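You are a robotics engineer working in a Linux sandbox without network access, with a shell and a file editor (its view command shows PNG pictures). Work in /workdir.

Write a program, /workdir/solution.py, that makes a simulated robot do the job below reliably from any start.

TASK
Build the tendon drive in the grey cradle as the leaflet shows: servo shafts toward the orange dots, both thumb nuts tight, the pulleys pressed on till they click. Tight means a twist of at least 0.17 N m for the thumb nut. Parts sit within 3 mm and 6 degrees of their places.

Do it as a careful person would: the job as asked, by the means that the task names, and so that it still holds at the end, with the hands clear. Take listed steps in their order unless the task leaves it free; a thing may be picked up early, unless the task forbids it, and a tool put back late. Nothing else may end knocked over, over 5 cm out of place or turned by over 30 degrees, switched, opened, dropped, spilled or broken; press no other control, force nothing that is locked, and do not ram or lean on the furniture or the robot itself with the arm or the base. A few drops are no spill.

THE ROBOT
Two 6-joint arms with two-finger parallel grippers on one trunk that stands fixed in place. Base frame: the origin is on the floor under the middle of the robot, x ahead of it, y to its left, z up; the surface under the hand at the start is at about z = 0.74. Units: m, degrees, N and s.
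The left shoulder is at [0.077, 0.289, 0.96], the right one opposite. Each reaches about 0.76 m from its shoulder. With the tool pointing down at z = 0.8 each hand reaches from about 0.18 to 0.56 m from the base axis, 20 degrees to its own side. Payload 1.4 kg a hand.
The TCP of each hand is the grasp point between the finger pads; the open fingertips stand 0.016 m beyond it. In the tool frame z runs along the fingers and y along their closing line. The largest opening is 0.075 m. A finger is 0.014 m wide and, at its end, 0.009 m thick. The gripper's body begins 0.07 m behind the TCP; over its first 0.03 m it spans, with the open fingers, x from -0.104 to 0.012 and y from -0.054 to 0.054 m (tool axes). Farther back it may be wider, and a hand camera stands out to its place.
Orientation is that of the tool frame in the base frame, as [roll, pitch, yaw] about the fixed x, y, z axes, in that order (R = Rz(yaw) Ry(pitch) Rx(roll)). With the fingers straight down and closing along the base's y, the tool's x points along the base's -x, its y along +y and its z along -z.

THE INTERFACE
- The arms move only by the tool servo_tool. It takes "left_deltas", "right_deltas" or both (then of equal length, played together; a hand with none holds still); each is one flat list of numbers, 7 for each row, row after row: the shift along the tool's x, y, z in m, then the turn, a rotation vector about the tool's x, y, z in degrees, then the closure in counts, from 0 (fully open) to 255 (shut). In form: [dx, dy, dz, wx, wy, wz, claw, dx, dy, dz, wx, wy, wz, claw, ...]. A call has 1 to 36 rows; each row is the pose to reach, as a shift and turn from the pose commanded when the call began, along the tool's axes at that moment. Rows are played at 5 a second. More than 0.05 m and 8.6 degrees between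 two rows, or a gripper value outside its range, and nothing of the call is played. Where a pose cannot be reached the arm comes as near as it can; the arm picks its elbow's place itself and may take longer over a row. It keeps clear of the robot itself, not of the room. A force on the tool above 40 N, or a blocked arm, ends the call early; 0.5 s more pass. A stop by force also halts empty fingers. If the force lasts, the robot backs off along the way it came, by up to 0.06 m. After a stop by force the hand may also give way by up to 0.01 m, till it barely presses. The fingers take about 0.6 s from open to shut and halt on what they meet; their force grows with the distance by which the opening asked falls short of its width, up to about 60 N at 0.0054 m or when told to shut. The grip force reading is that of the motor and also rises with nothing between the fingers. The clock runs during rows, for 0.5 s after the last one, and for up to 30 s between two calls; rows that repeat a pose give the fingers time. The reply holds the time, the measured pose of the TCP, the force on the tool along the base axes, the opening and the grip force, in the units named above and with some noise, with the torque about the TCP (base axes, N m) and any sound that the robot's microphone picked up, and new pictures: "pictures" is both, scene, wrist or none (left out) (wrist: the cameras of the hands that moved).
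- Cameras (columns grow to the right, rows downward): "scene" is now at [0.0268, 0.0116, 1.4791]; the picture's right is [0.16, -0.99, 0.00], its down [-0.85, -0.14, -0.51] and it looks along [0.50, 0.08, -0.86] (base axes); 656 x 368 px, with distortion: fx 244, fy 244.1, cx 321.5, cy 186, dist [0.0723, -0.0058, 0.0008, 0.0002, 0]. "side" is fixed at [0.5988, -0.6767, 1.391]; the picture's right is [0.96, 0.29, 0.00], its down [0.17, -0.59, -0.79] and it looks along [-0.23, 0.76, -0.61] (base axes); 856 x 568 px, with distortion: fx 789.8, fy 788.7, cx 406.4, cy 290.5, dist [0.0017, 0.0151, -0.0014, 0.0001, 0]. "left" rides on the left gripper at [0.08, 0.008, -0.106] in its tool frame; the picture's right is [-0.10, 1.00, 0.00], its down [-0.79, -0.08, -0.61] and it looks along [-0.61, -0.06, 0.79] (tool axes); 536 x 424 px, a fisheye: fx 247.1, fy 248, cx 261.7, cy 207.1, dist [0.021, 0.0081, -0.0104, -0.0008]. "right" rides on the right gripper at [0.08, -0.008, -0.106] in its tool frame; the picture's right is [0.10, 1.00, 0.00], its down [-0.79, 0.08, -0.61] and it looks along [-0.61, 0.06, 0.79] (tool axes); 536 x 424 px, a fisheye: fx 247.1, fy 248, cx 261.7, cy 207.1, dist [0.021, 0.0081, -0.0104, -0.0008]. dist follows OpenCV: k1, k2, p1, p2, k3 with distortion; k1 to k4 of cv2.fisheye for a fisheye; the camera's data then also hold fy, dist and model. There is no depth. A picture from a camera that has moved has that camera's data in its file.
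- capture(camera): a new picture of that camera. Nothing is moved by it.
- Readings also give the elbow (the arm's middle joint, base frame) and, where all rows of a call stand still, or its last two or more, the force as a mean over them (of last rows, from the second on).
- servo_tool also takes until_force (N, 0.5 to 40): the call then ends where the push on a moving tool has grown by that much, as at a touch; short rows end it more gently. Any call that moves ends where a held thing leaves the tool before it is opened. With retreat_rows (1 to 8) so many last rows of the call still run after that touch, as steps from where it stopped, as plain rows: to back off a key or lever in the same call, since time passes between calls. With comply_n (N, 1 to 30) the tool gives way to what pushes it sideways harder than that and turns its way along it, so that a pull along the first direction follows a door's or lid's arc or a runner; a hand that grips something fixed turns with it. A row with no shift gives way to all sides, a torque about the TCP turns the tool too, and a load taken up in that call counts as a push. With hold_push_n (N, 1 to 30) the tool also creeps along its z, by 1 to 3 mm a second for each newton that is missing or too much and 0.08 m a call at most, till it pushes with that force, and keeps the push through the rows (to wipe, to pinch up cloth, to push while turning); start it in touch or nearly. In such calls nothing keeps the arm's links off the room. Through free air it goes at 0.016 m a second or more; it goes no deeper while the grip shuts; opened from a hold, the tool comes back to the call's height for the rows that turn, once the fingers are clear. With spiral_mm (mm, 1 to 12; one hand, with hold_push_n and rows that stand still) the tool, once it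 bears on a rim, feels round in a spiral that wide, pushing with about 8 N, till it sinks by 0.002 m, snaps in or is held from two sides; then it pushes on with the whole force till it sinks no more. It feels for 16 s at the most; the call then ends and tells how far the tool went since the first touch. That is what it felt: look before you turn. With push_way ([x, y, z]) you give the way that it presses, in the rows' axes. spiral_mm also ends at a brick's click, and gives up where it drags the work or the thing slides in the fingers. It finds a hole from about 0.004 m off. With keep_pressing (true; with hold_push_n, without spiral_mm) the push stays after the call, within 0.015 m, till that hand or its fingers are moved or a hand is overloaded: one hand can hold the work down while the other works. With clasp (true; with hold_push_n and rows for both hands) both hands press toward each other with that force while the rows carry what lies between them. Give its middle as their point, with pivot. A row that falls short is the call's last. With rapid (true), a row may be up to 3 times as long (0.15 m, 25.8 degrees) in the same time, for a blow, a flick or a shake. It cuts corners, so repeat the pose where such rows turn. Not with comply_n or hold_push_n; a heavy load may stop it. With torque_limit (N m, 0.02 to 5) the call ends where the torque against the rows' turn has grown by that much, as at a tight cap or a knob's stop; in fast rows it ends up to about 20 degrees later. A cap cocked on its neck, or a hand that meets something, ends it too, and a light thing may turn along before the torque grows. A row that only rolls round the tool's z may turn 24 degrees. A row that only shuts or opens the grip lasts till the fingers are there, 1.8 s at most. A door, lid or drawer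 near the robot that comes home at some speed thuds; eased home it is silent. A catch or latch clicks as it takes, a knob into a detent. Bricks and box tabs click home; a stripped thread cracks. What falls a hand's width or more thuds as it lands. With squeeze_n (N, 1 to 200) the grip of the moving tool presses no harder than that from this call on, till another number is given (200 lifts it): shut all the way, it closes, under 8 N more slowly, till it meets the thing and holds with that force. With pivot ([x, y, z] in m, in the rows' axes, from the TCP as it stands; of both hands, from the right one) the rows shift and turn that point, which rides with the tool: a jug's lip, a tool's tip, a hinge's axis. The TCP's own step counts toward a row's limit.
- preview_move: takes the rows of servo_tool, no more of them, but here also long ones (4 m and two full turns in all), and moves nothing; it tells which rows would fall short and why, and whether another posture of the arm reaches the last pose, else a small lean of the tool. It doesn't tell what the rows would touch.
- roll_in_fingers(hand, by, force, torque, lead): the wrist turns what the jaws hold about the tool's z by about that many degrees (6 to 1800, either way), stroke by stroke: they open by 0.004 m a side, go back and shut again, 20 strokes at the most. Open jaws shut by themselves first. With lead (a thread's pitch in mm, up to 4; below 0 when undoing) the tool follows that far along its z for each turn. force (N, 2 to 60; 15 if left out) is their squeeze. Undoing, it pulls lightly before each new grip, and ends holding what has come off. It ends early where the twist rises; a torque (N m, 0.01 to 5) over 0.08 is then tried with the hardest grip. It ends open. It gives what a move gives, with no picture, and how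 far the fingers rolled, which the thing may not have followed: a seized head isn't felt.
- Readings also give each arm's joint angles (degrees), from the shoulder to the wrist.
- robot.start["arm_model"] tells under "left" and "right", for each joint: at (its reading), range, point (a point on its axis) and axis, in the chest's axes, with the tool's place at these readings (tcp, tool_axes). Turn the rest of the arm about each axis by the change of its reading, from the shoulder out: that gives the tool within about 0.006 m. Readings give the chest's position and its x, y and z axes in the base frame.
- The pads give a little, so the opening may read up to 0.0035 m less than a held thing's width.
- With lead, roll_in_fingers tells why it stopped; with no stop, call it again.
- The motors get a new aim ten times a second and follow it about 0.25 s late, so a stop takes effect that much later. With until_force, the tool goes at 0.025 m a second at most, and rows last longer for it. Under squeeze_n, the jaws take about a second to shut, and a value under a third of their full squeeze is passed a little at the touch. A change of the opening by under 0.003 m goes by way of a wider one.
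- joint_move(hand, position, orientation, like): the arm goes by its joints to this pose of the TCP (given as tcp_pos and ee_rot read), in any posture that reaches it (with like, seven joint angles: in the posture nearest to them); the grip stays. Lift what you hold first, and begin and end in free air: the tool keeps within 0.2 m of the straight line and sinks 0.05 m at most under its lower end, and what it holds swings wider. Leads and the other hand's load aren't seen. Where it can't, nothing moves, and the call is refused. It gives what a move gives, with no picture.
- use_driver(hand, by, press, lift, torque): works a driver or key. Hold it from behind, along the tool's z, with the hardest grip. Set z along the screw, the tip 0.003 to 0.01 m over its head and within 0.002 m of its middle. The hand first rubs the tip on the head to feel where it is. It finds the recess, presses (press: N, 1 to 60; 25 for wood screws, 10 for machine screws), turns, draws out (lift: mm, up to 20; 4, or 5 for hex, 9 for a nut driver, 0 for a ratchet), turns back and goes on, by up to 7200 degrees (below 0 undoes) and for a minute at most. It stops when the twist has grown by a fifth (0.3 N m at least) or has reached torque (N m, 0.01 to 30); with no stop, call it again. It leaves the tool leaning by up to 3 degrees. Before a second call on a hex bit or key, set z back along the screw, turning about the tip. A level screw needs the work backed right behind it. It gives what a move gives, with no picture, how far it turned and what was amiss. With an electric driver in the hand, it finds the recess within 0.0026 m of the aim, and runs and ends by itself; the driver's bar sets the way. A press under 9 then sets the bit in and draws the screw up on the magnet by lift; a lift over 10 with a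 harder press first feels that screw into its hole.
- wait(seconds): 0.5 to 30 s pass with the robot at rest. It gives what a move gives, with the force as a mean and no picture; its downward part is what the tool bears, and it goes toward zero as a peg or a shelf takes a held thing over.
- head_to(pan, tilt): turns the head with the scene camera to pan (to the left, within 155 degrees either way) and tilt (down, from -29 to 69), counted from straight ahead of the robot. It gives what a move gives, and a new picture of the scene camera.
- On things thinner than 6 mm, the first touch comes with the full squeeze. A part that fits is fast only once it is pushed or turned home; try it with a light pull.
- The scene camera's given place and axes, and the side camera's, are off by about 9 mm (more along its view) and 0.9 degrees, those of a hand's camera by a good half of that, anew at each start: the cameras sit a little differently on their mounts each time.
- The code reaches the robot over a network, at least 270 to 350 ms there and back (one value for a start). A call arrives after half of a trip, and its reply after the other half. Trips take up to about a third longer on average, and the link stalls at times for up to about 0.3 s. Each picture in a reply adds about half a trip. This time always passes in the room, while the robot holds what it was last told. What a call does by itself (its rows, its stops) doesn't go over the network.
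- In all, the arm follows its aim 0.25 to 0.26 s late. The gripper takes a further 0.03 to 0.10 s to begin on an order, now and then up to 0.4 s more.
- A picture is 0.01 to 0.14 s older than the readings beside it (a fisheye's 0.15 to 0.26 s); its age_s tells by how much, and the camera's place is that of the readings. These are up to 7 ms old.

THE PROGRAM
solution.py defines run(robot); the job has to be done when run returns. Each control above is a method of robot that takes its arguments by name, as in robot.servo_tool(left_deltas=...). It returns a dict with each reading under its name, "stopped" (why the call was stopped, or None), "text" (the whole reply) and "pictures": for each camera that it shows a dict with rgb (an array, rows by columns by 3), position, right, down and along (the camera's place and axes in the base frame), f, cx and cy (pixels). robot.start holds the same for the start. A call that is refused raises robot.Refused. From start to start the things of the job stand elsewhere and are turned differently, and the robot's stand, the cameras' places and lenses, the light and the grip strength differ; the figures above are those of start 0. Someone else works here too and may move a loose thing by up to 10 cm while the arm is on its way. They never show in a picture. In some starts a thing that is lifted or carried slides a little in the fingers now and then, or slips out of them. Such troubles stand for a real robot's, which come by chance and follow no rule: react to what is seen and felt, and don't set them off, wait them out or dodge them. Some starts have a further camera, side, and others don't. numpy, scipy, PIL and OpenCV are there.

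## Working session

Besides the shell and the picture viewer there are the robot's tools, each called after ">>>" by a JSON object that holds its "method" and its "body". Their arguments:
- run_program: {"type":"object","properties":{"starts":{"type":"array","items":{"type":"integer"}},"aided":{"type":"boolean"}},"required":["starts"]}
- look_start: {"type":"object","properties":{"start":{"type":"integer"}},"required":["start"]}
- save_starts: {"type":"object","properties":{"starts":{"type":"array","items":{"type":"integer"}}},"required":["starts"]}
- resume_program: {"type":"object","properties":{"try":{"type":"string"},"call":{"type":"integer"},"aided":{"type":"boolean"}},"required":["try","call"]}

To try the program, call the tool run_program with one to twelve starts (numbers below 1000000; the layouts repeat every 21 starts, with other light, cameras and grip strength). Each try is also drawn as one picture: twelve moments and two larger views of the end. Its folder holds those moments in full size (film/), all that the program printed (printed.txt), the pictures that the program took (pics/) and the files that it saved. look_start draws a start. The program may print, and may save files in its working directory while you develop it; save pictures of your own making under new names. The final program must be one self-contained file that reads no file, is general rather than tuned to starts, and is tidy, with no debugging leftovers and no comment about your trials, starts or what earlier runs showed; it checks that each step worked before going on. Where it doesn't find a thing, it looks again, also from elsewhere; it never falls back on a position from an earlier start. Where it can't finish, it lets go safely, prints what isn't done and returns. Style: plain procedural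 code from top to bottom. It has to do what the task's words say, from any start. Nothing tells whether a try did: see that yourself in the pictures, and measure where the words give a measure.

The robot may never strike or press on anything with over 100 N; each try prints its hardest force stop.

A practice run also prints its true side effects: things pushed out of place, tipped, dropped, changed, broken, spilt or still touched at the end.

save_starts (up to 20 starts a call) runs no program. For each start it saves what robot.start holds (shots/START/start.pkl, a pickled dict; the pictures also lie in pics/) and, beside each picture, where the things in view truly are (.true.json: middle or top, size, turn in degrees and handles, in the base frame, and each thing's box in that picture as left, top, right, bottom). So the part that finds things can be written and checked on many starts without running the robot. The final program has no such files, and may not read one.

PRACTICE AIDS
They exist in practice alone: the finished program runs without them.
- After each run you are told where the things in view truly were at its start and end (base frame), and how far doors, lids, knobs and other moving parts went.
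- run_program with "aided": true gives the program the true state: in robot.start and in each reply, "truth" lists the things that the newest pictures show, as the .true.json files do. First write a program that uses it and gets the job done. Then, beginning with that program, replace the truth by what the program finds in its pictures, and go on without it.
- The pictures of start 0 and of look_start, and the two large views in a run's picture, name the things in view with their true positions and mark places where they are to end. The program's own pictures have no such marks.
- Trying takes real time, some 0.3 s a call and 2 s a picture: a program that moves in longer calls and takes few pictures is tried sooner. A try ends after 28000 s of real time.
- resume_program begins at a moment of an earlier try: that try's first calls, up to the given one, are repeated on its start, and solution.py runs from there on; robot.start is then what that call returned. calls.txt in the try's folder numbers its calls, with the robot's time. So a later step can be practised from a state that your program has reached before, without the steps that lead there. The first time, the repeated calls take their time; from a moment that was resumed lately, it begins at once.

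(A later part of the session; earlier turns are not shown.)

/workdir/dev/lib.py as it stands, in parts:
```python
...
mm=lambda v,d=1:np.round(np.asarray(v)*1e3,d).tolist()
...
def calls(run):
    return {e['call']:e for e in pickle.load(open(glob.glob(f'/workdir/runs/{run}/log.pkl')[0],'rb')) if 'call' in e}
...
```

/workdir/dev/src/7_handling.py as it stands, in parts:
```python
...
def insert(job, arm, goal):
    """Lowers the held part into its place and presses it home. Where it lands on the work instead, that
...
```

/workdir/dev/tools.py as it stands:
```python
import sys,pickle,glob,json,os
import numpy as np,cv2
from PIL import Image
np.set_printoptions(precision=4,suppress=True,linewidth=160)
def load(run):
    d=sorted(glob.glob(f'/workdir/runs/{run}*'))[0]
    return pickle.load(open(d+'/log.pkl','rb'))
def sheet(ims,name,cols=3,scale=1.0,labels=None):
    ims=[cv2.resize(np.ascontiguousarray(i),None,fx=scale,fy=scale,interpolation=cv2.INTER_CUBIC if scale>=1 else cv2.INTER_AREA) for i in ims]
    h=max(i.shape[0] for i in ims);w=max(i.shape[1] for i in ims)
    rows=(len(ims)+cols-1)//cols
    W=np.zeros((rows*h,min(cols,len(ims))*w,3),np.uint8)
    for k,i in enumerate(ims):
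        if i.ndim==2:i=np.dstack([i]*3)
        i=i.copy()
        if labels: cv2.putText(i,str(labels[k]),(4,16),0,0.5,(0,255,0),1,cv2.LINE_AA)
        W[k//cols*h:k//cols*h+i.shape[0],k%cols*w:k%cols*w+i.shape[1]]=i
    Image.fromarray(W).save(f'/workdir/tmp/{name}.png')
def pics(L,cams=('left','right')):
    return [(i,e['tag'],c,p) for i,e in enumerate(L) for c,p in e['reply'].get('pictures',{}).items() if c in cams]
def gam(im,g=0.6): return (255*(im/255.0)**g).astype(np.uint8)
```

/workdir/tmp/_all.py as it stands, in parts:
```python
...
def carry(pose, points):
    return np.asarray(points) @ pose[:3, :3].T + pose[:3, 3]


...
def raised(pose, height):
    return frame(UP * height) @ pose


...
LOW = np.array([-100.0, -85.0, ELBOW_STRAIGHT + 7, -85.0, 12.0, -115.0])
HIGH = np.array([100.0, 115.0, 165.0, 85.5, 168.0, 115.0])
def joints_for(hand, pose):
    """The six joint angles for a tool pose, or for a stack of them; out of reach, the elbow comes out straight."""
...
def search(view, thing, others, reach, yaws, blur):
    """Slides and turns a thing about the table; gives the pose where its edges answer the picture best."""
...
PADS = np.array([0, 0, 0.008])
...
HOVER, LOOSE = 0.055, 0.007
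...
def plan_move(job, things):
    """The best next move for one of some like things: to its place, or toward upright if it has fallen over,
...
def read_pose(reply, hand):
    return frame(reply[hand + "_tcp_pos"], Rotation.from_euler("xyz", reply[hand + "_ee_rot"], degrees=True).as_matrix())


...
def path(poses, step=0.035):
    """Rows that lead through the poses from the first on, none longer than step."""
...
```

```bash
cd /workdir; for d in runs/035_*; do echo -n "${d#runs/035_start}: "; sed -n '/CHECKPOINT pulley/,$p' $d/notes.txt | grep -E "BIASED|pressed|leaned|SETBACK" | python3 -c "
import sys,re
o=[]
for l in sys.stdin:
    if 'BIASED' in l: o.append('B')
    elif 'SETBACK' in l: o.append('SETBACK')
    else:
        m=re.search(r'(pressed|leaned\d) \[([^\]]*)\]',l);o.append('%s(%.0f)%s'%(m[1][0]+m[1][6:].strip('d'),float(m[2].split()[2]),'! |' if 'click' in l else ''))
print(' '.join(o))"; done; echo; grep -n -B14 -A3 "SETBACK" runs/035_start161/notes.txt | cut -c1-210 | head -110
```

```text
147: p(-2)! | B p(-3)! | B p(-2)! |
148: p(-3)! | B p(-4)! | B p(-2)! |
149: B p(-3)! | B p(-5)! | B p(-3)! |
150: p(3) p(2) B p(-4)! | p(0) p(-2) l0(-2) l1(-2) l2(-2) l3(-2) l4(-3) l5(-3) l6(-3) l7(-4) l8(-4) l0(-4) l1(-4) l2(-4) l3(-4) l4(-4) l5(-5) l6(-5) l7(-6) l8(-6) SETBACK B p(-3)! | SETBACK B p(-3)! |
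153: B p(-6)! | p(-3)! | p(-3)! |
154: B p(-3)! | B p(-3)! | B p(-3)! |
155: p(2) B p(-4)! | p(3) B p(-4)! | B p(-4)! |
157: B p(-3)! | p(-1)! | B p(-1)! |
159: B p(-4)! | B p(-5)! | p(-4)! |
161: B p(-4)! | B p(-4)! | B p(-5)! |
164: B p(-4)! | p(3) B p(-4)! | B p(-5)! |
167: B p(-3)! | B p(-4)! | B p(-2)! |

104-158 345s     pressed [-0.4  0.  -0.9] [-0.1  0.1 -0.2] F [5.3, 4.6, 3.5] 
105-162 351s     work 0.81 [-0.4  0.3 -0.3] [-0.   0.1  0. ]
106-162 351s   check [0.74, 0.53, 0.39] [-0.1 -0.7 -0.1] [-0.2 -0.   1.4] ERR [0. 0. 0.] true [ 0. 38.  6.] tilt 0
107-162 351s CHECKPOINT plate
108-165 360s survey [('pl', 623.0, -49.0, 0.99), ('re', 623.0, -49.0, 0), ('pu', 430.0, -299.0, 0.82), ('pu', 490.0, -189.0, 0.8), ('pu', 553.0, -215.0, 0.74), ('nu', 411.0, 1.0, 1.0), ('nu', 615.0, -242.0, 1.0
109-165 360s MOVE plate [623. -49.] 2 left tilt 49/30/r12/s0 width 46.8 -> None [480. 264.] 150 cost 25.9
110-168 376s     lies [0.87] False
111-168 376s   inspect 0.87 [ 4.5 -2.4  0. ] 0 (0, 0, 0)
112-168 376s MOVE plate [628. -51.] 2 right tilt 49/0/r-12/s0 width 46.8 -> None [ 480. -376.] -90 cost 21.7
113-173 400s     lies [0.93] False
114-173 400s   inspect 0.93 [-3.8  3.2  0. ] 0 (0, 0, 0)
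115-173 400s MOVE plate [624. -48.] 2 right tilt 39/-20/r-12/s0 width 46.8 -> None [ 576. -344.] -150 cost 22.5
116-175 412s   sight 0.9 [8.2 3.3 0. ] ERR [8.6 4.4 1. ] true [129.   -6.   13.5] tilt 0
117-176 413s     SHORT 7.8 1.3 ['stops so far: 1, the hardest at 40 N', 'stopped in row 3 (right hand): the force on the tool passed its limit at 40 N (the readings are from after the stop); the commanded pose 
118:176 413s SETBACK the right arm did not get there: stopped in row 3 (right hand): the force on the tool passed its limit at 40 N (the readings are from after the stop); the commanded pose is now the measured
119-178 416s     SHORT 35.0 3.7 ['stops so far: 2, the hardest at 40 N', 'stopped in row 2 (right hand): the force on the tool passed its limit at 40 N (the readings are from after the stop); the commanded pose
120:178 416s SETBACK the right arm did not get there: stopped in row 2 (right hand): the force on the tool passed its limit at 40 N (the readings are from after the stop); the commanded pose is now the measured
121-184 427s CHECKPOINT plate
122-185 428s survey [('pl', 625.0, -48.0, 1.0), ('re', 625.0, -48.0, 0), ('pu', 430.0, -299.0, 0.82), ('pu', 490.0, -189.0, 0.8), ('pu', 553.0, -215.0, 0.75), ('nu', 615.0, -242.0, 1.0), ('nu', 411.0, 1.0, 0.97
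123-185 428s MOVE plate [625. -48.] 3 right tilt 49/10/r-12/s0 width 46.8 -> None [ 512. -376.] -90 cost 22.6
124-187 446s     lies [0.92] False
125-187 446s   inspect 0.92 [0.2 1.5 0. ] 0 (0, 0, 0)
126-187 446s MOVE plate [625. -47.] 3 right tilt 49/10/r-12/s0 width 46.8 -> None [ 448. -376.] -90 cost 23.0
127-189 459s   sight 0.03 [-13.5   3.3   0. ] ERR [-12.9   3.4   1. ] true [130.   -5.   13.5] tilt 0
128:189 459s SETBACK the plate is not where it was
129-193 465s     SHORT 545.8 96.5 ['stops so far: 3, the hardest at 40 N', 'stopped in row 2 (right hand): the force on the tool passed its limit at 40 N (the readings are from after the stop); the commanded po
130:193 465s SETBACK the right arm did not get there: stopped in row 2 (right hand): the force on the tool passed its limit at 40 N (the readings are from after the stop); the commanded pose is now the measured
131-199 476s CHECKPOINT plate
132-200 477s survey [('pl', 625.0, -48.0, 0.99), ('re', 625.0, -48.0, 0), ('pu', 430.0, -299.0, 0.82), ('pu', 490.0, -189.0, 0.8), ('pu', 553.0, -215.0, 0.74), ('nu', 411.0, 1.0, 1.0), ('nu', 611.0, -237.0, 0.7
133-200 477s MOVE plate [625. -48.] 3 right tilt 49/10/r-12/s0 width 46.8 -> None [ 576. -344.] -150 cost 24.1
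134-202 493s     lies [0.91] False
135-202 493s   inspect 0.91 [0.3 1.5 0. ] 0 (0, 0, 0)
136-202 493s MOVE plate [625. -46.] 3 right tilt 49/10/r-12/s0 width 46.8 -> None [ 448. -408.] -90 cost 24.5
137-204 505s   sight 0.4 [10.3 19.5 -0. ] ERR [ 9.7 21.3  1. ] true [130.   -5.   13.5] tilt 0
138:204 505s SETBACK the plate is not where it was
139-208 511s     SHORT 541.5 96.8 ['stops so far: 4, the hardest at 40 N', 'stopped in row 2 (right hand): the force on the tool passed its limit at 40 N (the readings are from after the stop); the commanded po
140:208 511s SETBACK the right arm did not get there: stopped in row 2 (right hand): the force on the tool passed its limit at 40 N (the readings are from after the stop); the commanded pose is now the measured
141-210 514s     SHORT 26.7 4.0 ['stops so far: 5, the hardest at 40 N', 'stopped in row 3 (right hand): the force on the tool passed its limit at 40 N (the readings are from after the stop); the commanded pose
142:210 514s SETBACK the right arm did not get there: stopped in row 3 (right hand): the force on the tool passed its limit at 40 N (the readings are from after the stop); the commanded pose is now the measured
143-216 525s CHECKPOINT plate
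144-217 526s survey [('pl', 625.0, -48.0, 0.99), ('re', 625.0, -48.0, 0), ('pu', 430.0, -299.0, 0.82), ('pu', 489.0, -189.0, 0.8), ('pu', 553.0, -215.0, 0.75), ('nu', 411.0, 1.0, 0.97), ('nu', 613.0, -238.0, 0.
145-217 526s MOVE plate [625. -48.] 3 right tilt 49/10/r-12/s0 width 46.8 -> None [ 576. -344.] -150 cost 24.1
146-219 543s     lies [0.91] False
147-219 543s   inspect 0.91 [0.2 1.6 0. ] 0 (0, 0, 0)
148-219 543s MOVE plate [625. -46.] 3 right tilt 49/10/r-12/s0 width 46.8 -> None [ 448. -408.] -90 cost 24.4
149-221 556s   sight 0.9 [6.6 3.7 0. ] ERR [7.1 5.3 1. ] true [130.   -5.   13.5] tilt 0
150-223 559s     SHORT 3.6 2.2 ['stops so far: 6, the hardest at 40 N', 'stopped in row 1 (right hand): the force on the tool passed its limit at 40 N (the readings are from after the stop); the commanded pose 
151:223 559s SETBACK the right arm did not get there: stopped in row 1 (right hand): the force on the tool passed its limit at 40 N (the readings are from after the stop); the commanded pose is now the measured
152-225 562s     SHORT 14.6 2.3 ['stops so far: 7, the hardest at 40 N', 'stopped in row 4 (right hand): the force on the tool passed its limit at 40 N (the readings are from after the stop); the commanded pose
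153:225 562s SETBACK the right arm did not get there: stopped in row 4 (right hand): the force on the tool passed its limit at 40 N (the readings are from after the stop); the commanded pose is now the measured
154-228 565s     SHORT 27.9 4.3 ['stops so far: 8, the hardest at 40 N', 'stopped in row 1 (right hand): the force on the tool passed its limit at 40 N (the readings are from after the stop); the commanded pose
155:228 565s SETBACK the right arm did not get there: stopped in row 1 (right hand): the force on the tool passed its limit at 40 N (the readings are from after the stop); the commanded pose is now the measured
156-234 576s CHECKPOINT plate
157-235 578s survey [('pl', 625.0, -48.0, 0.99), ('re', 625.0, -48.0, 0), ('pu', 430.0, -299.0, 0.82), ('pu', 490.0, -189.0, 0.8), ('pu', 553.0, -215.0, 0.75), ('nu', 411.0, 1.0, 0.97), ('nu', 615.0, -242.0, 0.
158-235 578s MOVE plate [625. -48.] 3 right tilt 49/-10/r-12/s0 width 46.8 -> None [ 544. -344.] -60 cost 24.5
```

```bash
cd /workdir; sed -n '158,200p' runs/035_start161/notes.txt | cut -c1-170; grep solved runs/035_start161/notes.txt | tail -1; python3 - <<'EOF'
import pickle,numpy as np
L=pickle.load(open('runs/035_start161/log.pkl','rb'))
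for e in L:
    if 'call' in e and (172<=e['call']<=180 or 187<=e['call']<=193 or 236<=e['call']<=246):
        r=e['reply'];print(e['call'],r['time_s'],len(e['words'].get('right_deltas',[]))//7,r['right_tcp_pos'],r['right_joint angles'],r['right_wrist_force'],(r['stopped'] or '')[:20])
EOF
```

```text
235 578s MOVE plate [625. -48.] 3 right tilt 49/-10/r-12/s0 width 46.8 -> None [ 544. -344.] -60 cost 24.5
237 596s     lies [0.92] False
237 596s   inspect 0.92 [0.4 1.3 0. ] 0 (0, 0, 0)
237 596s MOVE plate [625. -46.] 3 right tilt 49/-10/r-12/s0 width 46.8 -> None [ 480. -376.] -90 cost 24.3
239 608s   sight 0.68 [4.5 2.6 0. ] ERR [5.1 4.1 1. ] true [130.   -5.   13.5] tilt 0
241 612s     settled 2 [-0.3 -0.7  1.5] 0.23
243 616s     table -1.7 [-4.7, -1.5, 3.5]
245 618s   sight 0.51 0.52 [5.2 1.1 0.4] [ 0.1 -1.1  1.6] ERR [5.3 4.4 2.6] true [130.   -5.   13.5] tilt 0
249 624s     settled 4 [-1.9  0.8 -0.6] 0.23
250 625s   gripped 45.2 46.8 27.1 [-4.7  0.5 -1.2]
251 627s CHECKPOINT held
254 634s     load [0.69, 0.39, 0.13, 0.11] [-0.8 -0.1  0.7] [-0.2  0.1  0.3] gap 45.1 ERR [-2.5 -2.7  1.8] true [   7.  -339.    52.5] tilt 0
257 640s   set down [-1.1  0.2 13.2]
261 645s CHECKPOINT plate
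265 654s survey [('re', 625.0, -46.0, 0), ('pl', 480.0, -376.0, 0), ('pu', 430.0, -299.0, 0.82), ('pu', 490.0, -189.0, 0.8), ('pu', 553.0, -216.0, 0.74), ('nu', 411.0, 1.
265 654s MOVE plate [ 480. -376.] -90 right tilt 10/-20/r0/s0 width 46.8 -> 0 [495. -34.] -4 cost 6.3
267 663s     lies [0.97] False
267 663s   inspect 0.97 [-1.5 -3.9  0. ] 0 (0, 0, 0)
267 663s MOVE plate [ 478. -380.] -90 right tilt 10/-20/r0/s0 width 46.8 -> 0 [495. -34.] -4 cost 6.3
269 667s   sight 0.93 [-0.8 -0.6 -0. ] ERR [-5.4 -3.2 -0.5] true [  12.  -344.     0.5] tilt 0
270 669s     settled 1 [-1.2  0.2 -1.1] 0.2
272 672s     table -0.4 [-2.6, 0.1, 3.0]
274 674s   sight 0.91 0.9 [ 1.2  0.4 -0.1] [ 0.6  0.3 -0.1] ERR [-4.5 -2.8 -0.6] true [  12.  -344.     0.5] tilt 0
275 676s     settled 1 [-1.1 -0.   0.5] 0.35
276 678s   gripped 45.1 46.8 24.6 [-0.8  0.2  0.9]
277 680s CHECKPOINT held
280 687s     work 0.92 [ 0.7 -1.   0.5] [-0.2 -0.  -0. ]
280 687s     load [0.91, 0.97, 0.93, 0.93] [ 0.8  0.1 -0.2] [-0.   0.1  0.2] gap 45.1 ERR [-0.5  0.7  1. ] true [ 1.  -2.  83.5] tilt 1
282 691s     work 0.94 [-0.3  0.7 -0.3] [-0.1 -0.1  0.1]
282 691s     load [0.88, 0.94, 0.9, 0.9] [ 0.8  0.1 -0.4] [-0.  -0.3  0.2] gap 45.1 ERR [0.2 0.3 0.1] true [-3.  -2.  59.5] tilt 0
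286 697s     settled 4 [2.9 2.9 2. ] 0.79
286 697s     lined [ 3.1  3.  22.6] [ 0.3 -0.7  0.1] F [-3.0, -2.0, 0.4] 
288 701s     landed [-0.8 -0.1  7.8] [-0.2  0.3  0.1] F [1.9, 1.5, 0.1] 
289 703s     pressed [-1.1  0.4 -1.1] [-0.   0.2  0.1] F [5.8, 2.5, 6.9] 
293 708s     work 0.62 [ 0.2 -0.2 -0.3] [-0.  -0.  -0.1]
293 708s   check [0.95, 0.97, 0.98] [-0.7  0.2 -0.3] [ 0.  -0.1  0.1] ERR [1.  1.  0.3] true [-1.  -1.  42.5] tilt 0
293 708s CHECKPOINT nut
296 716s survey [('re', 625.0, -46.0, 0), ('pu', 430.0, -298.0, 0.82), ('pu', 490.0, -189.0, 0.8), ('pu', 553.0, -215.0, 0.74), ('nu', 412.0, 2.0, 1.0), ('nu', 613.0, -23
296 716s MOVE nut [412.   2.] 0 right tilt 5 width 24.4 -> 0 [ 489. -118.] 136 cost 3.7
298 725s     lies [0.94] -0.02
298 725s   inspect 0.94 [-1.5  0.  -0. ] 0 (0, 0, 0)
298 725s MOVE nut [411.   2.] 0 right tilt -0 width 24.4 -> 0 [ 489. -118.] 136 cost 3.5
301 735s   sight 0.98 [ 0.4  0.3 -0. ] ERR [-1.2  0.7  0.5] true [-85.   29.   -0.5] tilt 0
21 63s   solved [495.  -33.6] [-4.   4.7 -0.3  0.3 -6.3  1.8 -0.2 -4.2  0.1  0.3  3.2  0.5 -3.2] worst 1.9
172 398.6 20 [0.6019, -0.0767, 0.8527] [14.6, 60.4, 0.0, 49.4, 42.3, 50.5, -50.9] [11.2, 2.4, 0.8] 
173 399.6 1 [0.6009, -0.0754, 0.852] [14.8, 60.5, 0.0, 49.4, 42.3, 50.6, -50.9] [0.2, -0.5, 0.0] 
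174 410.5 7 [0.6157, -0.0285, 0.8305] [19.9, 73.7, 0.0, 27.5, 52.5, 53.5, -69.9] [-13.2, -4.4, 0.7] 
175 411.5 1 [0.6136, -0.029, 0.827] [20.0, 73.7, 0.0, 28.1, 52.4, 53.6, -69.9] [-10.0, -2.9, -1.6] 
176 413.3 3 [0.6188, -0.0263, 0.7958] [19.8, 78.7, 0.0, 25.4, 50.0, 52.4, -70.4] [-5.0, -2.4, -0.5] stopped in row 3 (ri
177 414.7 2 [0.613, -0.0285, 0.7885] [19.9, 78.9, 0.0, 26.0, 50.8, 52.9, -70.1] [-9.5, -2.7, -1.1] 
178 415.8 2 [0.6002, -0.0329, 0.7762] [19.9, 79.8, 0.0, 26.0, 53.7, 52.8, -70.1] [8.6, 2.3, -0.5] stopped in row 2 (ri
179 417.0 2 [0.6025, -0.0319, 0.7799] [19.9, 79.7, 0.0, 25.5, 53.7, 52.8, -70.1] [11.7, 4.0, 0.3] 
180 418.4 3 [0.5985, -0.0333, 0.7923] [19.9, 77.9, 0.0, 26.1, 55.6, 52.8, -70.1] [-10.6, -3.5, -2.1] 
187 445.6 1 [0.598, -0.0718, 0.8553] [15.2, 59.6, 0.0, 50.3, 42.1, 50.7, -50.7] [-3.5, -1.0, -0.4] 
188 458.1 7 [0.619, 0.0046, 0.8356] [20.3, 76.9, 0.0, 24.4, 47.0, 44.1, -67.6] [-11.0, -4.0, 0.9] 
189 459.1 1 [0.6142, 0.0027, 0.8286] [20.4, 76.8, 0.0, 25.7, 47.3, 44.1, -67.6] [-11.3, -3.7, 0.3] 
190 461.0 2 [0.6112, 0.0024, 0.8233] [20.4, 76.8, 0.0, 26.5, 47.3, 44.2, -67.5] [-17.3, -5.8, -0.3] 
191 462.2 2 [0.6077, 0.0015, 0.8303] [20.5, 76.2, 0.0, 25.8, 49.3, 44.2, -67.4] [-16.9, -6.2, 0.2] 
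192 463.3 1 [0.6079, 0.0014, 0.8306] [20.4, 76.1, 0.0, 25.9, 49.3, 44.2, -67.4] [-10.3, -3.2, -1.7] 
193 464.7 20 [0.6007, -0.0034, 0.8229] [20.3, 76.4, 0.0, 26.4, 51.2, 44.2, -67.4] [6.3, 2.5, -0.4] stopped in row 2 (ri
236 595.3 20 [0.6025, -0.0734, 0.8562] [14.9, 60.4, 0.0, 48.7, 42.6, 50.5, -51.2] [-3.3, -0.9, 0.3] 
237 596.3 1 [0.6025, -0.0734, 0.8562] [14.9, 60.4, 0.0, 48.7, 42.6, 50.5, -51.2] [-4.0, -0.5, 0.4] 
238 607.4 7 [0.6113, -0.0207, 0.8149] [18.3, 74.2, 0.0, 32.9, 46.0, 43.4, -70.0] [4.3, 2.2, -2.7] 
239 608.4 1 [0.6099, -0.0209, 0.813] [18.3, 74.4, 0.0, 33.0, 46.1, 43.4, -70.0] [-7.9, -2.2, -0.8] 
240 610.3 3 [0.6211, -0.0127, 0.7928] [18.7, 79.2, 0.0, 28.7, 43.0, 43.3, -69.4] [-2.2, -0.6, 0.2] 
241 611.5 2 [0.6187, -0.0147, 0.7931] [18.6, 78.7, 0.0, 29.3, 43.7, 43.5, -69.8] [-8.9, -2.4, 0.8] 
242 613.7 7 [0.6172, -0.0142, 0.7706] [18.7, 80.4, 0.0, 31.1, 40.4, 43.3, -69.4] [4.2, 0.4, 1.4] 
243 615.9 7 [0.6168, -0.015, 0.7691] [18.6, 80.4, 0.0, 31.3, 40.4, 43.6, -69.0] [-4.7, -1.5, 3.5] 
244 617.2 2 [0.6162, -0.0171, 0.7733] [18.4, 80.1, 0.0, 30.9, 41.6, 43.4, -69.3] [9.7, 2.5, -3.7] 
245 618.4 1 [0.6151, -0.0158, 0.7725] [18.6, 80.2, 0.0, 30.8, 41.7, 43.4, -69.3] [-0.5, -0.8, -0.5] 
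246 620.3 2 [0.6175, -0.0137, 0.7728] [18.6, 80.6, 0.0, 30.2, 41.2, 43.1, -70.1] [-4.7, 0.1, 0.5] 
```

```bash
cd /workdir; grep -n -B52 -A3 "SETBACK the pulley does" runs/035_start150/notes.txt | cut -d- -f2- | cut -c1-150 | awk 'NR<26 || NR>46'
```

```text
738 1478s     settled 4 [ 0.2 -0.5 -0.2] 0.18
738 1478s     lined [ 0.2 -0.5  9.8] [ 0.1 -0.1 -0. ] F [1.6, -0.5, 0.2] 
740 1481s     landed [ 0.1 -1.3  8.3] [-0.1  0.1 -0.1] F [-2.0, 0.8, 3.4] 
742 1486s     pressed [-0.7 -3.   0.3] [-0.5 -0.5 -0.1] F [-3.0, 1.2, 15.2] 
744 1490s     work 0.79 [-0.3 -1.4  0.1] [-0.1  0.  -0.2]
744 1490s     load [0.08, 0.14] [2.3 0.  0. ] [-0.  0. -0.] gap 26.6 ERR [-0.1 -0.8  2.1] true [10. 32. 53.] tilt 26
744 1490s     stuck [-0.1 -4.6  6.1] [-0.4 -0.5 -0.4] F [-2.4, 0.0, 0.3] 
749 1498s     settled 4 [ 0.3 -0.2  1. ] 0.26
749 1498s     lined [ 0.3  1.  11. ] [-0.3  0.  -0. ] F [6.7, -5.2, 0.2] 
751 1501s     landed [ 1.2 -1.3  8.8] [ 0.  -0.3 -0. ] F [-0.8, -0.5, 2.9] 
753 1506s     pressed [-2.5  1.1 -1.5] [-0.8  0.  -0.2] F [-2.3, 0.3, 13.9] 
755 1512s     leaned0 [-2.3  0.3 -1.8] [-1.4  0.2 -0.4] F [-4.8, 1.8, 15.3] 
756 1514s        ERR [0.1 1.2 0. ] true [10. 38. 49.] tilt 7
758 1520s     leaned1 [-3.1 -1.1 -1.9] [-0.2  0.1 -0.2] F [-0.7, 0.5, 17.6] 
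759 1521s        ERR [0.1 1.2 0. ] true [10. 38. 49.] tilt 7
761 1528s     leaned2 [-2.   1.  -2.2] [-0.5  0.1 -0.3] F [1.1, -1.2, 18.5] 
762 1529s        ERR [0.1 1.2 0. ] true [10. 38. 49.] tilt 7
764 1536s     leaned3 [-2.5 -0.1 -2.4] [-0.8  0.4 -0.2] F [-0.1, 0.2, 19.8] 
765 1537s        ERR [0.1 1.2 0. ] true [10. 38. 49.] tilt 7
767 1545s     leaned4 [-2.2  1.6 -2.6] [-0.9  0.5 -0.1] F [-4.2, 1.7, 19.9] 
768 1546s        ERR [0.1 1.2 0. ] true [10. 38. 49.] tilt 7
770 1553s     leaned5 [-2.1  1.4 -3.2] [-1.4 -0.1 -0.4] F [-0.8, 0.6, 19.6] 
771 1554s        ERR [0.1 1.2 0. ] true [10. 38. 49.] tilt 6
773 1562s     leaned6 [-3.9 -0.4 -3.1] [-0.5  0.5 -0.2] F [0.5, 0.4, 22.3] 
774 1563s        ERR [0.1 1.2 0. ] true [10. 38. 49.] tilt 7
805 1652s     leaned7 [-2.7 -0.1 -5.6] [-1.3  0.9 -0.1] F [-1.3, 0.7, 23.1] 
806 1653s        ERR [0. 0. 0.] true [10. 38. 49.] tilt 4
808 1661s     leaned8 [-5.4  1.2 -6.5] [-0.5 -0.2 -0.4] F [1.5, 0.0, 22.3] 
809 1662s        ERR [0. 0. 0.] true [10. 38. 49.] tilt 2
813 1668s     work 0.84 [-0.   1.1 -0.2] [ 0.  -0.   0.1]
813 1668s   check [0.77, 0.75, 0.67] [-0.3 -0.5  0.5] [0.4 1.3 0. ] ERR [ 0.  0. -1.] true [10. 38. 50.] tilt 0
452:813 1668s SETBACK the pulley does not sit in its place
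818 1679s CHECKPOINT pulley
820 1685s     work 0.84 [1.  1.3 0.9] [0.1 0.  0.2]
820 1685s   check [0.77, 0.77, 0.69] [-0.5 -0.5  0.4] [0.2 1.2 0. ] ERR [ 0.  0. -1.] true [10. 38. 50.] tilt 0
```

```bash
cd /workdir; cat > tmp/t68.py <<'EOF'
import glob,pickle,numpy as np
from collections import defaultdict
B=defaultdict(list);R=[]
for d in sorted(glob.glob('/workdir/runs/03[0135]_*')):
    lo=[]
    for e in pickle.load(open(d+'/log.pkl','rb')):
        if 'call' in e and e['name']=='servo_tool':
            h='left' if 'left_deltas' in e['words'] else 'right';r=e['reply'];el=r[h+'_joint angles'][3];F=np.hypot(*r[h+'_wrist_force'][:2])
            stop='force on the tool passed' in (r['stopped'] or '')
            B[int(el//2*2) if el<40 else 40].append((F,stop))
            if el<30: lo.append((e['call'],h[0],el,round(F),stop))
    if lo: print(d[14:],'L%d'%(int(d.split('start')[1])%21),len(lo),'min',min(x[2] for x in lo),'maxF',max(x[3] for x in lo),'stops',sum(x[4] for x in lo),'calls',lo[0][0],lo[-1][0])
for k in sorted(B):
    v=np.array(B[k]);print(k,len(v),'F med %.1f 90%% %.1f'%(np.median(v[:,0]),np.percentile(v[:,0],90)),'stops',int(v[:,1].sum()))
EOF
python3 tmp/t68.py; grep -n -B75 "SETBACK the nut does not" runs/035_start150/notes.txt | cut -d- -f2- | cut -c1-150 | grep -E "MOVE|load|pressed|landed" | head -24
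```

```text
030_start87 L3 12 min 18.9 maxF 12 stops 0 calls 204 245
030_start92 L8 2 min 29.8 maxF 3 stops 0 calls 346 347
031_start105 L0 2 min 27.5 maxF 14 stops 0 calls 156 172
031_start109 L4 2 min 25.5 maxF 1 stops 0 calls 232 233
031_start114 L9 3 min 28.1 maxF 4 stops 0 calls 586 588
031_start87 L3 2 min 22.1 maxF 3 stops 0 calls 195 196
031_start95 L11 16 min 24.2 maxF 15 stops 0 calls 116 140
033_start133 L7 4 min 27.0 maxF 4 stops 0 calls 1055 1107
033_start135 L9 2 min 22.4 maxF 1 stops 0 calls 194 195
033_start137 L11 4 min 24.8 maxF 7 stops 0 calls 105 179
033_start141 L15 2 min 29.6 maxF 4 stops 0 calls 505 506
033_start142 L16 2 min 29.7 maxF 15 stops 0 calls 148 149
033_start87 L3 13 min 24.7 maxF 17 stops 0 calls 375 387
035_start150 L3 11 min 21.8 maxF 16 stops 0 calls 492 502
035_start155 L8 3 min 23.4 maxF 9 stops 0 calls 306 658
035_start161 L14 44 min 24.4 maxF 35 stops 8 calls 174 251
035_start164 L17 1 min 20.4 maxF 7 stops 0 calls 116 116
18 2 F med 2.4 90% 2.4 stops 0
20 2 F med 10.0 90% 12.4 stops 0
22 13 F med 2.5 90% 9.1 stops 0
24 24 F med 6.7 90% 14.8 stops 2
26 51 F med 9.0 90% 16.7 stops 5
28 33 F med 3.7 90% 12.0 stops 1
30 48 F med 3.4 90% 10.3 stops 0
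32 74 F med 4.4 90% 13.6 stops 0
34 112 F med 2.7 90% 15.2 stops 0
36 193 F med 3.9 90% 16.2 stops 0
38 381 F med 4.5 90% 16.5 stops 0
40 24667 F med 2.1 90% 9.7 stops 1
244 567s     load [0.62, 0.62, 0.6, 0.24] [0.1 0.1 0.4] [-0.  0. -0.] gap 24.0 ERR [ 0.4 -1.1  1.8] true [ 3.  88.  84.5] tilt 2
246 570s     load [0.56, 0.53, 0.19, 0.25] [ 0.3 -0.   1.8] [-0.   0.1  0. ] gap 24.0 ERR [-0.1 -1.1  2.9] true [-3.  86.  64.5] tilt 1
249 576s     landed [ 0.6 -0.1  9.3] [-0.  -0.  -0.1] F [3.5, -2.4, 3.1] 
250 577s     load [0.54] [-1.4  0.  -0. ] [ 0. -0. -0.] gap 24.0 ERR [ 0.2 -2.4  5.7] true [ 0.  85.  53.5] tilt 0
257 588s     landed [ 0.6 -1.8 11.3] [-0.3  0.6 -0.1] F [1.2, 0.2, 3.0] 
258 589s     load [0.56] [-0.3  0.  -0. ] [ 0.  0. -0.] gap 24.0 ERR [ 0.2 -3.2  6.2] true [ 0.  86.  53.5] tilt 1
265 600s     landed [ 0.2 -1.3 12.3] [-0.3  0.6  0. ] F [3.1, -0.9, 3.6] 
266 600s     load [0.56] [ 0.1 -0.   0. ] [ 0. -0.  0.] gap 23.9 ERR [ 0.1 -2.9  5.5] true [ 0.  86.  53.5] tilt 0
273 611s     landed [-2.4  5.2 13.3] [ 0.4 -0.3  0.1] F [-12.0, 6.3, 2.4] 
274 612s     load [0.52] [ 1.1 -0.1  0. ] [0.  0.1 0. ] gap 23.9 ERR [-0.2 -1.6  3.3] true [-1.  95.  56.5] tilt 0
281 623s     landed [ 1.6 -3.1 15.7] [-0.3 -0.2 -0. ] F [-2.8, 1.5, 4.4] 
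282 624s     load [0.74] [ 2.2 -0.2  0. ] [-0.   0.1 -0. ] gap 23.9 ERR [ 0.5  1.3 -0.8] true [ 1.  82.  59.5] tilt 0
289 635s     landed [-4.3  0.1 11.3] [ 0.8 -0.4 -0.1] F [-0.1, 1.1, 2.7] 
290 636s     load [0.76] [-0.2 -0.1 -0. ] [0.  0.1 0. ] gap 23.9 ERR [ 0.6  0.6 -0.3] true [-5.  84.  59.5] tilt 1
295 644s     landed [ 2.1  0.1 11.7] [ 0.2 -0.1 -0. ] F [-0.5, -0.1, 2.9] 
296 645s     load [0.77] [0.1 0.  0. ] [0.  0.1 0. ] gap 23.9 ERR [ 0.9  1.  -0.4] true [ 1.  83.  59.5] tilt 0
301 654s     landed [ 0.9  4.2 11.7] [-0.1  0.3 -0.1] F [-1.4, -0.5, 2.7] 
302 655s     load [0.8] [-0.  0. -0.] [0.  0.1 0. ] gap 23.9 ERR [ 0.9  0.7 -0.3] true [ 0.  88.  59.5] tilt 1
306 662s     landed [ 1.  -3.  11.5] [-0.  0.  0.] F [0.2, 0.4, 3.8] 
307 663s     load [0.78] [-0.1 -0.  -0. ] [0.  0.1 0. ] gap 23.9 ERR [ 0.   0.  -0.2] true [ 1.  83.  59.5] tilt 0
312 671s     landed [-0.  -1.6 11.6] [-0.1  0.1 -0.1] F [-1.5, 0.9, 3.7] 
313 672s     load [0.78] [-0.  0. -0.] [ 0.   0.1 -0. ] gap 23.9 ERR [ 0.6  0.5 -0.1] true [ 0.  83.  59.5] tilt 0
319 682s     landed [-1.7  3.4 11.8] [ 0.1 -0.3  0. ] F [-8.6, 4.6, 3.4] 
320 683s     load [0.8] [ 0.1 -0.   0. ] [ 0.   0.1 -0. ] gap 23.9 ERR [ 0.3  0.4 -0.1] true [-2.  87.  59.5] tilt 1
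```

```bash
cd /workdir; grep -B12 -A6 "SETBACK the fingers missed" runs/035_start147/notes.txt | cut -c1-150; echo; grep -B10 -A1 "SETBACK the fingers missed" runs/035_start150/notes.txt | cut -c1-150;  for r in 155 167; do grep -B6 "SETBACK" runs/035_start$r/notes.txt | grep -E "MOVE|gripped|SHORT|HELD|load" | cut -c1-110; done
```

```text
115 258s CHECKPOINT plate
118 267s survey [('pl', 615.0, 54.0, 0.93), ('re', 615.0, 54.0, 0), ('pu', 490.0, -119.0, 0.79), ('pu', 599.0, -110.0, 0.76), ('pu', 673.0, -86.0, 0.7
118 267s MOVE plate [615.  54.] -5 left tilt 49/0/r12/s0 width 46.8 -> None [448. 264.] 120 cost 20.4
120 294s     lies [0.84] False
120 294s   inspect 0.84 [-0.6 -2.  -0. ] 0 (0, 0, 0)
120 294s MOVE plate [615.  52.] -6 left tilt 49/0/r12/s0 width 46.8 -> None [448. 232.] 120 cost 20.7
122 319s   sight 0.94 [-0.5 -0.1 -0. ] ERR [ 0.3 -1.5  1. ] true [174.   54.   13.5] tilt 0
126 325s     settled 4 [ 0.5  0.7 -3.2] 0.28
128 330s     table -0.9 [-5.0, 0.6, 3.5]
130 332s   sight 0.86 0.73 [0.1 0.4 1.1] [0.1 0.6 0.5] ERR [ 0.2 -2.2  1.5] true [174.   54.   13.5] tilt 0
134 338s     settled 4 [ 4.3 -0.1  7. ] 0.9
135 339s   gripped 35.1 46.8 0.0 [ 4.8 -2.1  8.8]
135 339s SETBACK the fingers missed the plate
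141 352s CHECKPOINT plate
142 353s survey [('re', 615.0, 52.0, 0), ('pl', 643.0, 51.0, 0.93), ('pu', 490.0, -119.0, 0.79), ('pu', 599.0, -110.0, 0.76), ('pu', 673.0, -86.0, 0.7
142 353s MOVE plate [643.  51.] -3 right tilt 49/-84/r-12/s0 width 46.8 -> None [ 544. -248.] -60 cost 27.8
145 383s     lies [0.96] False
145 383s   inspect 0.96 [-0.5  2.7 -0. ] 0 (0, 0, 0)
145 383s MOVE plate [642.  53.] -3 right tilt 49/-84/r-12/s0 width 46.8 -> None [ 544. -248.] -60 cost 30.3

847 1733s MOVE pulley [ 704. -158.] 0 right tilt 45 width 28.1 -> None [ 384. -184.] -40 cost 12.1
849 1764s     lies [1.0] -0.36
849 1764s   inspect 1.0 [ 1.5 -4.8 -0. ] 0 (0, 0, 0)
849 1764s MOVE pulley [ 706. -163.] 0 right tilt 45 width 28.1 -> None [ 384. -184.] -40 cost 12.1
851 1789s   sight 0.85 [ 1.1  0.5 -0. ] ERR [-0.5 -0.1 -0. ] true [ 216. -167.    0.] tilt 0
852 1791s     settled 1 [0.5 0.8 1.2] 0.38
854 1796s     table -1.5 [0.3, -0.4, 3.3]
856 1798s   sight 0.22 0.56 [4.  5.6 0.3] [-0.2 -0.   0.1] ERR [-15.3 -93.6   0.1] true [233. -73.   0.] tilt 0
858 1801s     settled 2 [-0.2  0.5  0.1] 0.16
859 1802s   gripped 5.4 28.1 0.0 [-0.1  1.   0.1]
859 1802s SETBACK the fingers missed the pulley
865 1814s CHECKPOINT pulley
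310 705s   gripped 23.5 24.4 31.6 [-1.7 -2.2  0.5]
311 707s     SHORT 7.6 0.4 ['stopped in row 5 (left hand): the held thing left the tool; the commanded pose is
36 98s   gripped 19.1 19.6 30.7 [1.  1.5 1.3]
37 101s     SHORT 4.5 0.3 ['stopped in row 5 (left hand): the held thing left the tool; the commanded pose is 
56 152s   gripped 53.1 54.0 30.2 [ 0.  -0.3 -0.3]
58 156s     SHORT 154.9 54.4 ['stopped in row 1 (left hand): the held thing left the tool; the commanded pose 
```

```bash
cd /workdir; cat > tmp/t69.py <<'EOF'
import sys;sys.path.insert(0,'/workdir/dev');sys.path.insert(0,'/workdir/tmp')
import lib
from lib import *
import re
def desc(m):
    if np.isinf(m['cost']): return 'FAIL'
    g=m['thing']['pose']@m['approach'];h=m['grasp']
    e=[joints_for(m['arm']['hand'],raised(p,z))[2] for p in (g,m['goal']@m['grasp']) for z in (0,HOVER)]
    return '%s%s%.0f/%.0f/r%.0f c%.0f e%.0f,%.0f|%.0f,%.0f'%(m['arm']['hand'][0].upper(),'*' if m['place'] is None else '',np.degrees(np.arcsin(-g[2,0])),carry(h,PADS)[1]*1e3,np.degrees(np.arcsin(g[2,1])),m['cost'],*e)
def make(xs,ys):
    def strain_at(arm, poses):
        joints = joints_for(arm["hand"], poses)
        room = np.minimum(joints - np.maximum(LOW, LOW + arm["offsets"]), HIGH + arm["offsets"] - joints).min(-1)
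        return np.where(room > 0, 3 / (1 + np.abs(room) / 4) + np.interp(joints[..., 2], xs, ys), np.inf)
    return strain_at
cases=[]
for d in sorted(glob.glob('/workdir/runs/03[0135]_*')):
    L=open(d+'/notes.txt').read().split('\n');seen=set()
    for i,l in enumerate(L):
        if 'FORCED' in l: break
        if 'CHECKPOINT held' in l:
            n=int(l.split()[0]);job,m=pickle.load(open(d+'/state%03d.pkl'%n,'rb'))
            g=m['thing']['pose']@m['approach'];e=min(joints_for(m['arm']['hand'],raised(g,z))[2] for z in (0,HOVER))
            if e<33.5: cases.append((d[14:],n,job,m))
for name,n,job,m in cases[int(sys.argv[1])::2]:
    t=m['thing'];job['loose'].append(t);out=[]
    for a in job['arms']: a['failed']=[]
    lib.strain_at=make((22,27,32,38,46),(70,30,8,2.5,0))
    print(name,'L%d'%(int(name.split('start')[1])%21),n,t['kind'],desc(m),'=>',desc(plan_move(job,[t])),flush=True)
EOF
export OMP_NUM_THREADS=1 OPENBLAS_NUM_THREADS=1
(timeout 570 python3 tmp/t69.py 0 > tmp/o0.txt 2>&1 &) ; timeout 570 python3 tmp/t69.py 1 > tmp/o1.txt 2>&1; sleep 5; cat tmp/o0.txt tmp/o1.txt | sort -k4,4 -k2,2
```

```text
033_start87 L3 387 nut L*53/0/r0 c22 e27,25|76,75 => L*53/-0/r0 c33 e28,26|89,88
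030_start92 L8 350 nut L*57/0/r0 c23 e33,33|63,63 => L*57/0/r0 c25 e33,33|123,122
031_start105 L0 172 plate L*49/0/r12 c21 e35,30|132,131 => R*50/-84/r-4 c22 e48,44|129,128
033_start126 L0 163 plate L*49/0/r12 c21 e37,32|125,124 => L*49/0/r12 c22 e37,32|125,124
035_start147 L0 159 plate R*49/-84/r-12 c30 e35,30|141,140 => R*49/-90/r-12 c32 e36,32|142,142
035_start157 L10 137 plate L10/20/r0 c9 e42,32|95,90 => L20/10/r4 c10 e55,49|104,99
030_start98 L14 190 plate R*49/0/r-12 c21 e37,32|130,130 => R*49/0/r-12 c21 e37,32|130,130
035_start164 L17 116 servo L35/0/r0 c13 e41,31|114,110 => L*40/0/r0 c14 e50,44|125,122
```

```bash
cd /workdir; cat tmp/o0.txt | wc -l; tail -3 tmp/o1.txt; cat > tmp/t70.py <<'EOF'
import sys;sys.path.insert(0,'/workdir/dev');sys.path.insert(0,'/workdir/tmp')
from lib import *
job,m=pickle.load(open('/workdir/runs/035_start161/state251.pkl','rb'))
t=m['thing'];g=t['pose']@m['approach'];print(mm(g[:3,3]),[np.round(joints_for('right',raised(g,z)),1) for z in (0,0.02,HOVER)],m['arm']['offsets'],m['arm']['trim'].round(4))
C=calls('035_start161')
for n in (175,189,239,243):
    r=C[n]['reply'];print(n,r['right_joint angles'],np.round(joints_for('right',read_pose(r,'right')),1))
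EOF
python3 tmp/t70.py
```

```text
3
035_start147 L0 159 plate R*49/-84/r-12 c30 e35,30|141,140 => R*49/-90/r-12 c32 e36,32|142,142
035_start157 L10 137 plate L10/20/r0 c9 e42,32|95,90 => L20/10/r4 c10 e55,49|104,99
035_start164 L17 116 servo L35/0/r0 c13 e41,31|114,110 => L*40/0/r0 c14 e50,44|125,122
[624.9, -62.6, 763.8] [array([ 14.2,  78.4,  35.5,  41.7,  43.6, -73.5]), array([ 14.2,  76.6,  34.6,  44.4,  43.6, -73.5]), array([ 14.2,  74.8,  30.3,  50.6,  43.6, -73.5])] [-4.2161  0.1226  0.2658  3.1858  0.5024 -3.1676] [[1.     0.     0.     0.    ]
 [0.     1.     0.     0.    ]
 [0.     0.     1.     0.0017]
 [0.     0.     0.     1.    ]]
175 [20.0, 73.7, 0.0, 28.1, 52.4, 53.6, -69.9] [ 20.   73.7  28.   52.5  53.5 -69.9]
189 [20.4, 76.8, 0.0, 25.7, 47.3, 44.1, -67.6] [ 20.3  77.   25.3  47.6  44.  -67.6]
239 [18.3, 74.4, 0.0, 33.0, 46.1, 43.4, -70.0] [ 18.3  74.3  33.2  46.   43.4 -70. ]
243 [18.6, 80.4, 0.0, 31.3, 40.4, 43.6, -69.0] [ 18.6  80.5  31.1  40.5  43.6 -69. ]
```

```bash
cd /workdir; python3 - <<'EOF'
import pickle,numpy as np
L=pickle.load(open('runs/035_start147/log.pkl','rb'))
for e in L:
    if 'call' in e and (121<=e['call']<=139):
        r=e['reply'];d=np.reshape(e['words']['left_deltas'],(-1,7))[-1];print(e['call'],r['time_s'],len(e['words']['left_deltas'])//7,np.round(d[:3]*1e3,1),r['left_tcp_pos'],r['left_joint angles'][3:5],r['left_wrist_force'],r['left_finger_gap'],[(t['name'][6:],t['centre'],t['yaw']) for t in r.get('truth',[]) if 'plate' in t['name']])
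EOF
```

```text
121 317.9 10 [-27.4   0.9  60. ] [0.6134, 0.0601, 0.8234] [30.9, 53.9] [-1.9, -0.2, 0.7] 0.06 [('plate', [0.61, 0.054, 0.756], -95.0), ('rest', [0.61, 0.054, 0.747], -95.0)]
122 319.1 1 [0. 0. 0.] [0.6134, 0.0601, 0.8234] [30.9, 53.9] [0.6, 0.0, 0.9] 0.06 [('plate', [0.61, 0.054, 0.756], -95.0), ('rest', [0.61, 0.054, 0.747], -95.0)]
123 321.2 4 [ 29.  -10.9  27.1] [0.6102, 0.0545, 0.7813] [36.8, 46.2] [-4.4, 1.0, 0.4] 0.06 [('plate', [0.61, 0.054, 0.756], -95.0), ('rest', [0.61, 0.054, 0.747], -95.0)]
124 322.4 2 [-2.3  1.6 -6.6] [0.607, 0.0587, 0.7779] [37.6, 46.7] [-1.5, 0.0, -1.4] 0.06 [('plate', [0.61, 0.054, 0.756], -95.0), ('rest', [0.61, 0.054, 0.747], -95.0)]
125 323.7 2 [-6.6  8.  -4. ] [0.6123, 0.0569, 0.7869] [36.9, 46.2] [-5.1, 2.0, -0.7] 0.06 [('plate', [0.61, 0.054, 0.756], -95.0), ('rest', [0.61, 0.054, 0.747], -95.0)]
126 325.1 2 [11.  -7.6  6.9] [0.6113, 0.0583, 0.7799] [37.9, 45.2] [14.2, -2.6, -2.0] 0.06 [('plate', [0.61, 0.054, 0.756], -95.0), ('rest', [0.61, 0.054, 0.747], -95.0)]
127 327.2 6 [13.  -5.3 14.6] [0.6096, 0.0556, 0.7632] [37.9, 43.7] [8.8, -0.5, -0.3] 0.06 [('plate', [0.61, 0.054, 0.756], -95.0), ('rest', [0.61, 0.054, 0.747], -95.0)]
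128 329.5 7 [ 17.9 -14.7   4.9] [0.6095, 0.0572, 0.7617] [37.9, 43.6] [-5.0, 0.6, 3.5] 0.0599 [('plate', [0.61, 0.054, 0.756], -95.0), ('rest', [0.61, 0.054, 0.747], -95.0)]
129 330.8 2 [-24.   15.3 -12.1] [0.6098, 0.056, 0.7673] [35.9, 45.5] [-10.2, 0.8, 0.8] 0.0599 [('plate', [0.61, 0.054, 0.756], -95.0), ('rest', [0.61, 0.054, 0.747], -95.0)]
130 332.0 1 [0. 0. 0.] [0.6104, 0.0555, 0.7679] [35.9, 45.5] [-3.2, 1.4, 0.0] 0.0599 [('plate', [0.61, 0.054, 0.756], -95.0), ('rest', [0.61, 0.054, 0.747], -95.0)]
131 333.9 2 [1.8 3.2 0.2] [0.6132, 0.0562, 0.7647] [37.5, 43.2] [16.5, -2.0, -2.5] 0.0599 [('plate', [0.61, 0.054, 0.756], -95.0), ('rest', [0.61, 0.054, 0.747], -95.0)]
132 335.2 2 [-2.5  2.2 -1.8] [0.6138, 0.0567, 0.7663] [37.1, 43.6] [-7.4, 2.4, 0.0] 0.0599 [('plate', [0.61, 0.054, 0.756], -95.0), ('rest', [0.61, 0.054, 0.747], -95.0)]
133 336.5 2 [-3.2  0.6  0.5] [0.6139, 0.0557, 0.7671] [37.4, 43.4] [-2.2, 0.9, -0.4] 0.0599 [('plate', [0.61, 0.054, 0.756], -95.0), ('rest', [0.61, 0.054, 0.747], -95.0)]
134 337.8 2 [ 0.1  1.2 -2.1] [0.615, 0.0568, 0.7698] [36.9, 43.7] [1.0, -0.6, -0.9] 0.0599 [('plate', [0.61, 0.054, 0.756], -95.0), ('rest', [0.61, 0.054, 0.747], -95.0)]
135 339.3 2 [ 2.5 -1.   1.9] [0.6155, 0.0548, 0.7716] [36.3, 44.1] [14.3, -0.6, 0.7] 0.0351 [('plate', [0.624, 0.053, 0.756], -95.0), ('rest', [0.612, 0.054, 0.747], -95.0)]
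136 341.3 2 [0. 0. 0.] [0.6167, 0.0551, 0.7724] [36.3, 43.7] [0.7, 0.1, -0.4] 0.045 [('plate', [0.637, 0.051, 0.756], -93.0), ('rest', [0.614, 0.053, 0.747], -95.0)]
137 343.0 4 [-33.   10.7 -24.9] [0.6153, 0.0547, 0.806] [31.9, 50.6] [-1.0, -0.6, -1.0] 0.045 [('plate', [0.637, 0.051, 0.756], -93.0), ('rest', [0.614, 0.053, 0.747], -95.0)]
138 344.0 1 [0. 0. 0.] [0.6154, 0.0547, 0.8061] [31.9, 50.6] [-1.1, 0.2, -0.9] 0.045 [('plate', [0.637, 0.051, 0.756], -93.0), ('rest', [0.614, 0.053, 0.747], -95.0)]
139 349.2 20 [-181.3 -288.4 -414.1] [0.2725, 0.2993, 1.1419] [90.5, 77.3] [1.8, -2.4, 3.1] 0.045 [('plate', [0.637, 0.051, 0.756], -93.0)]
```

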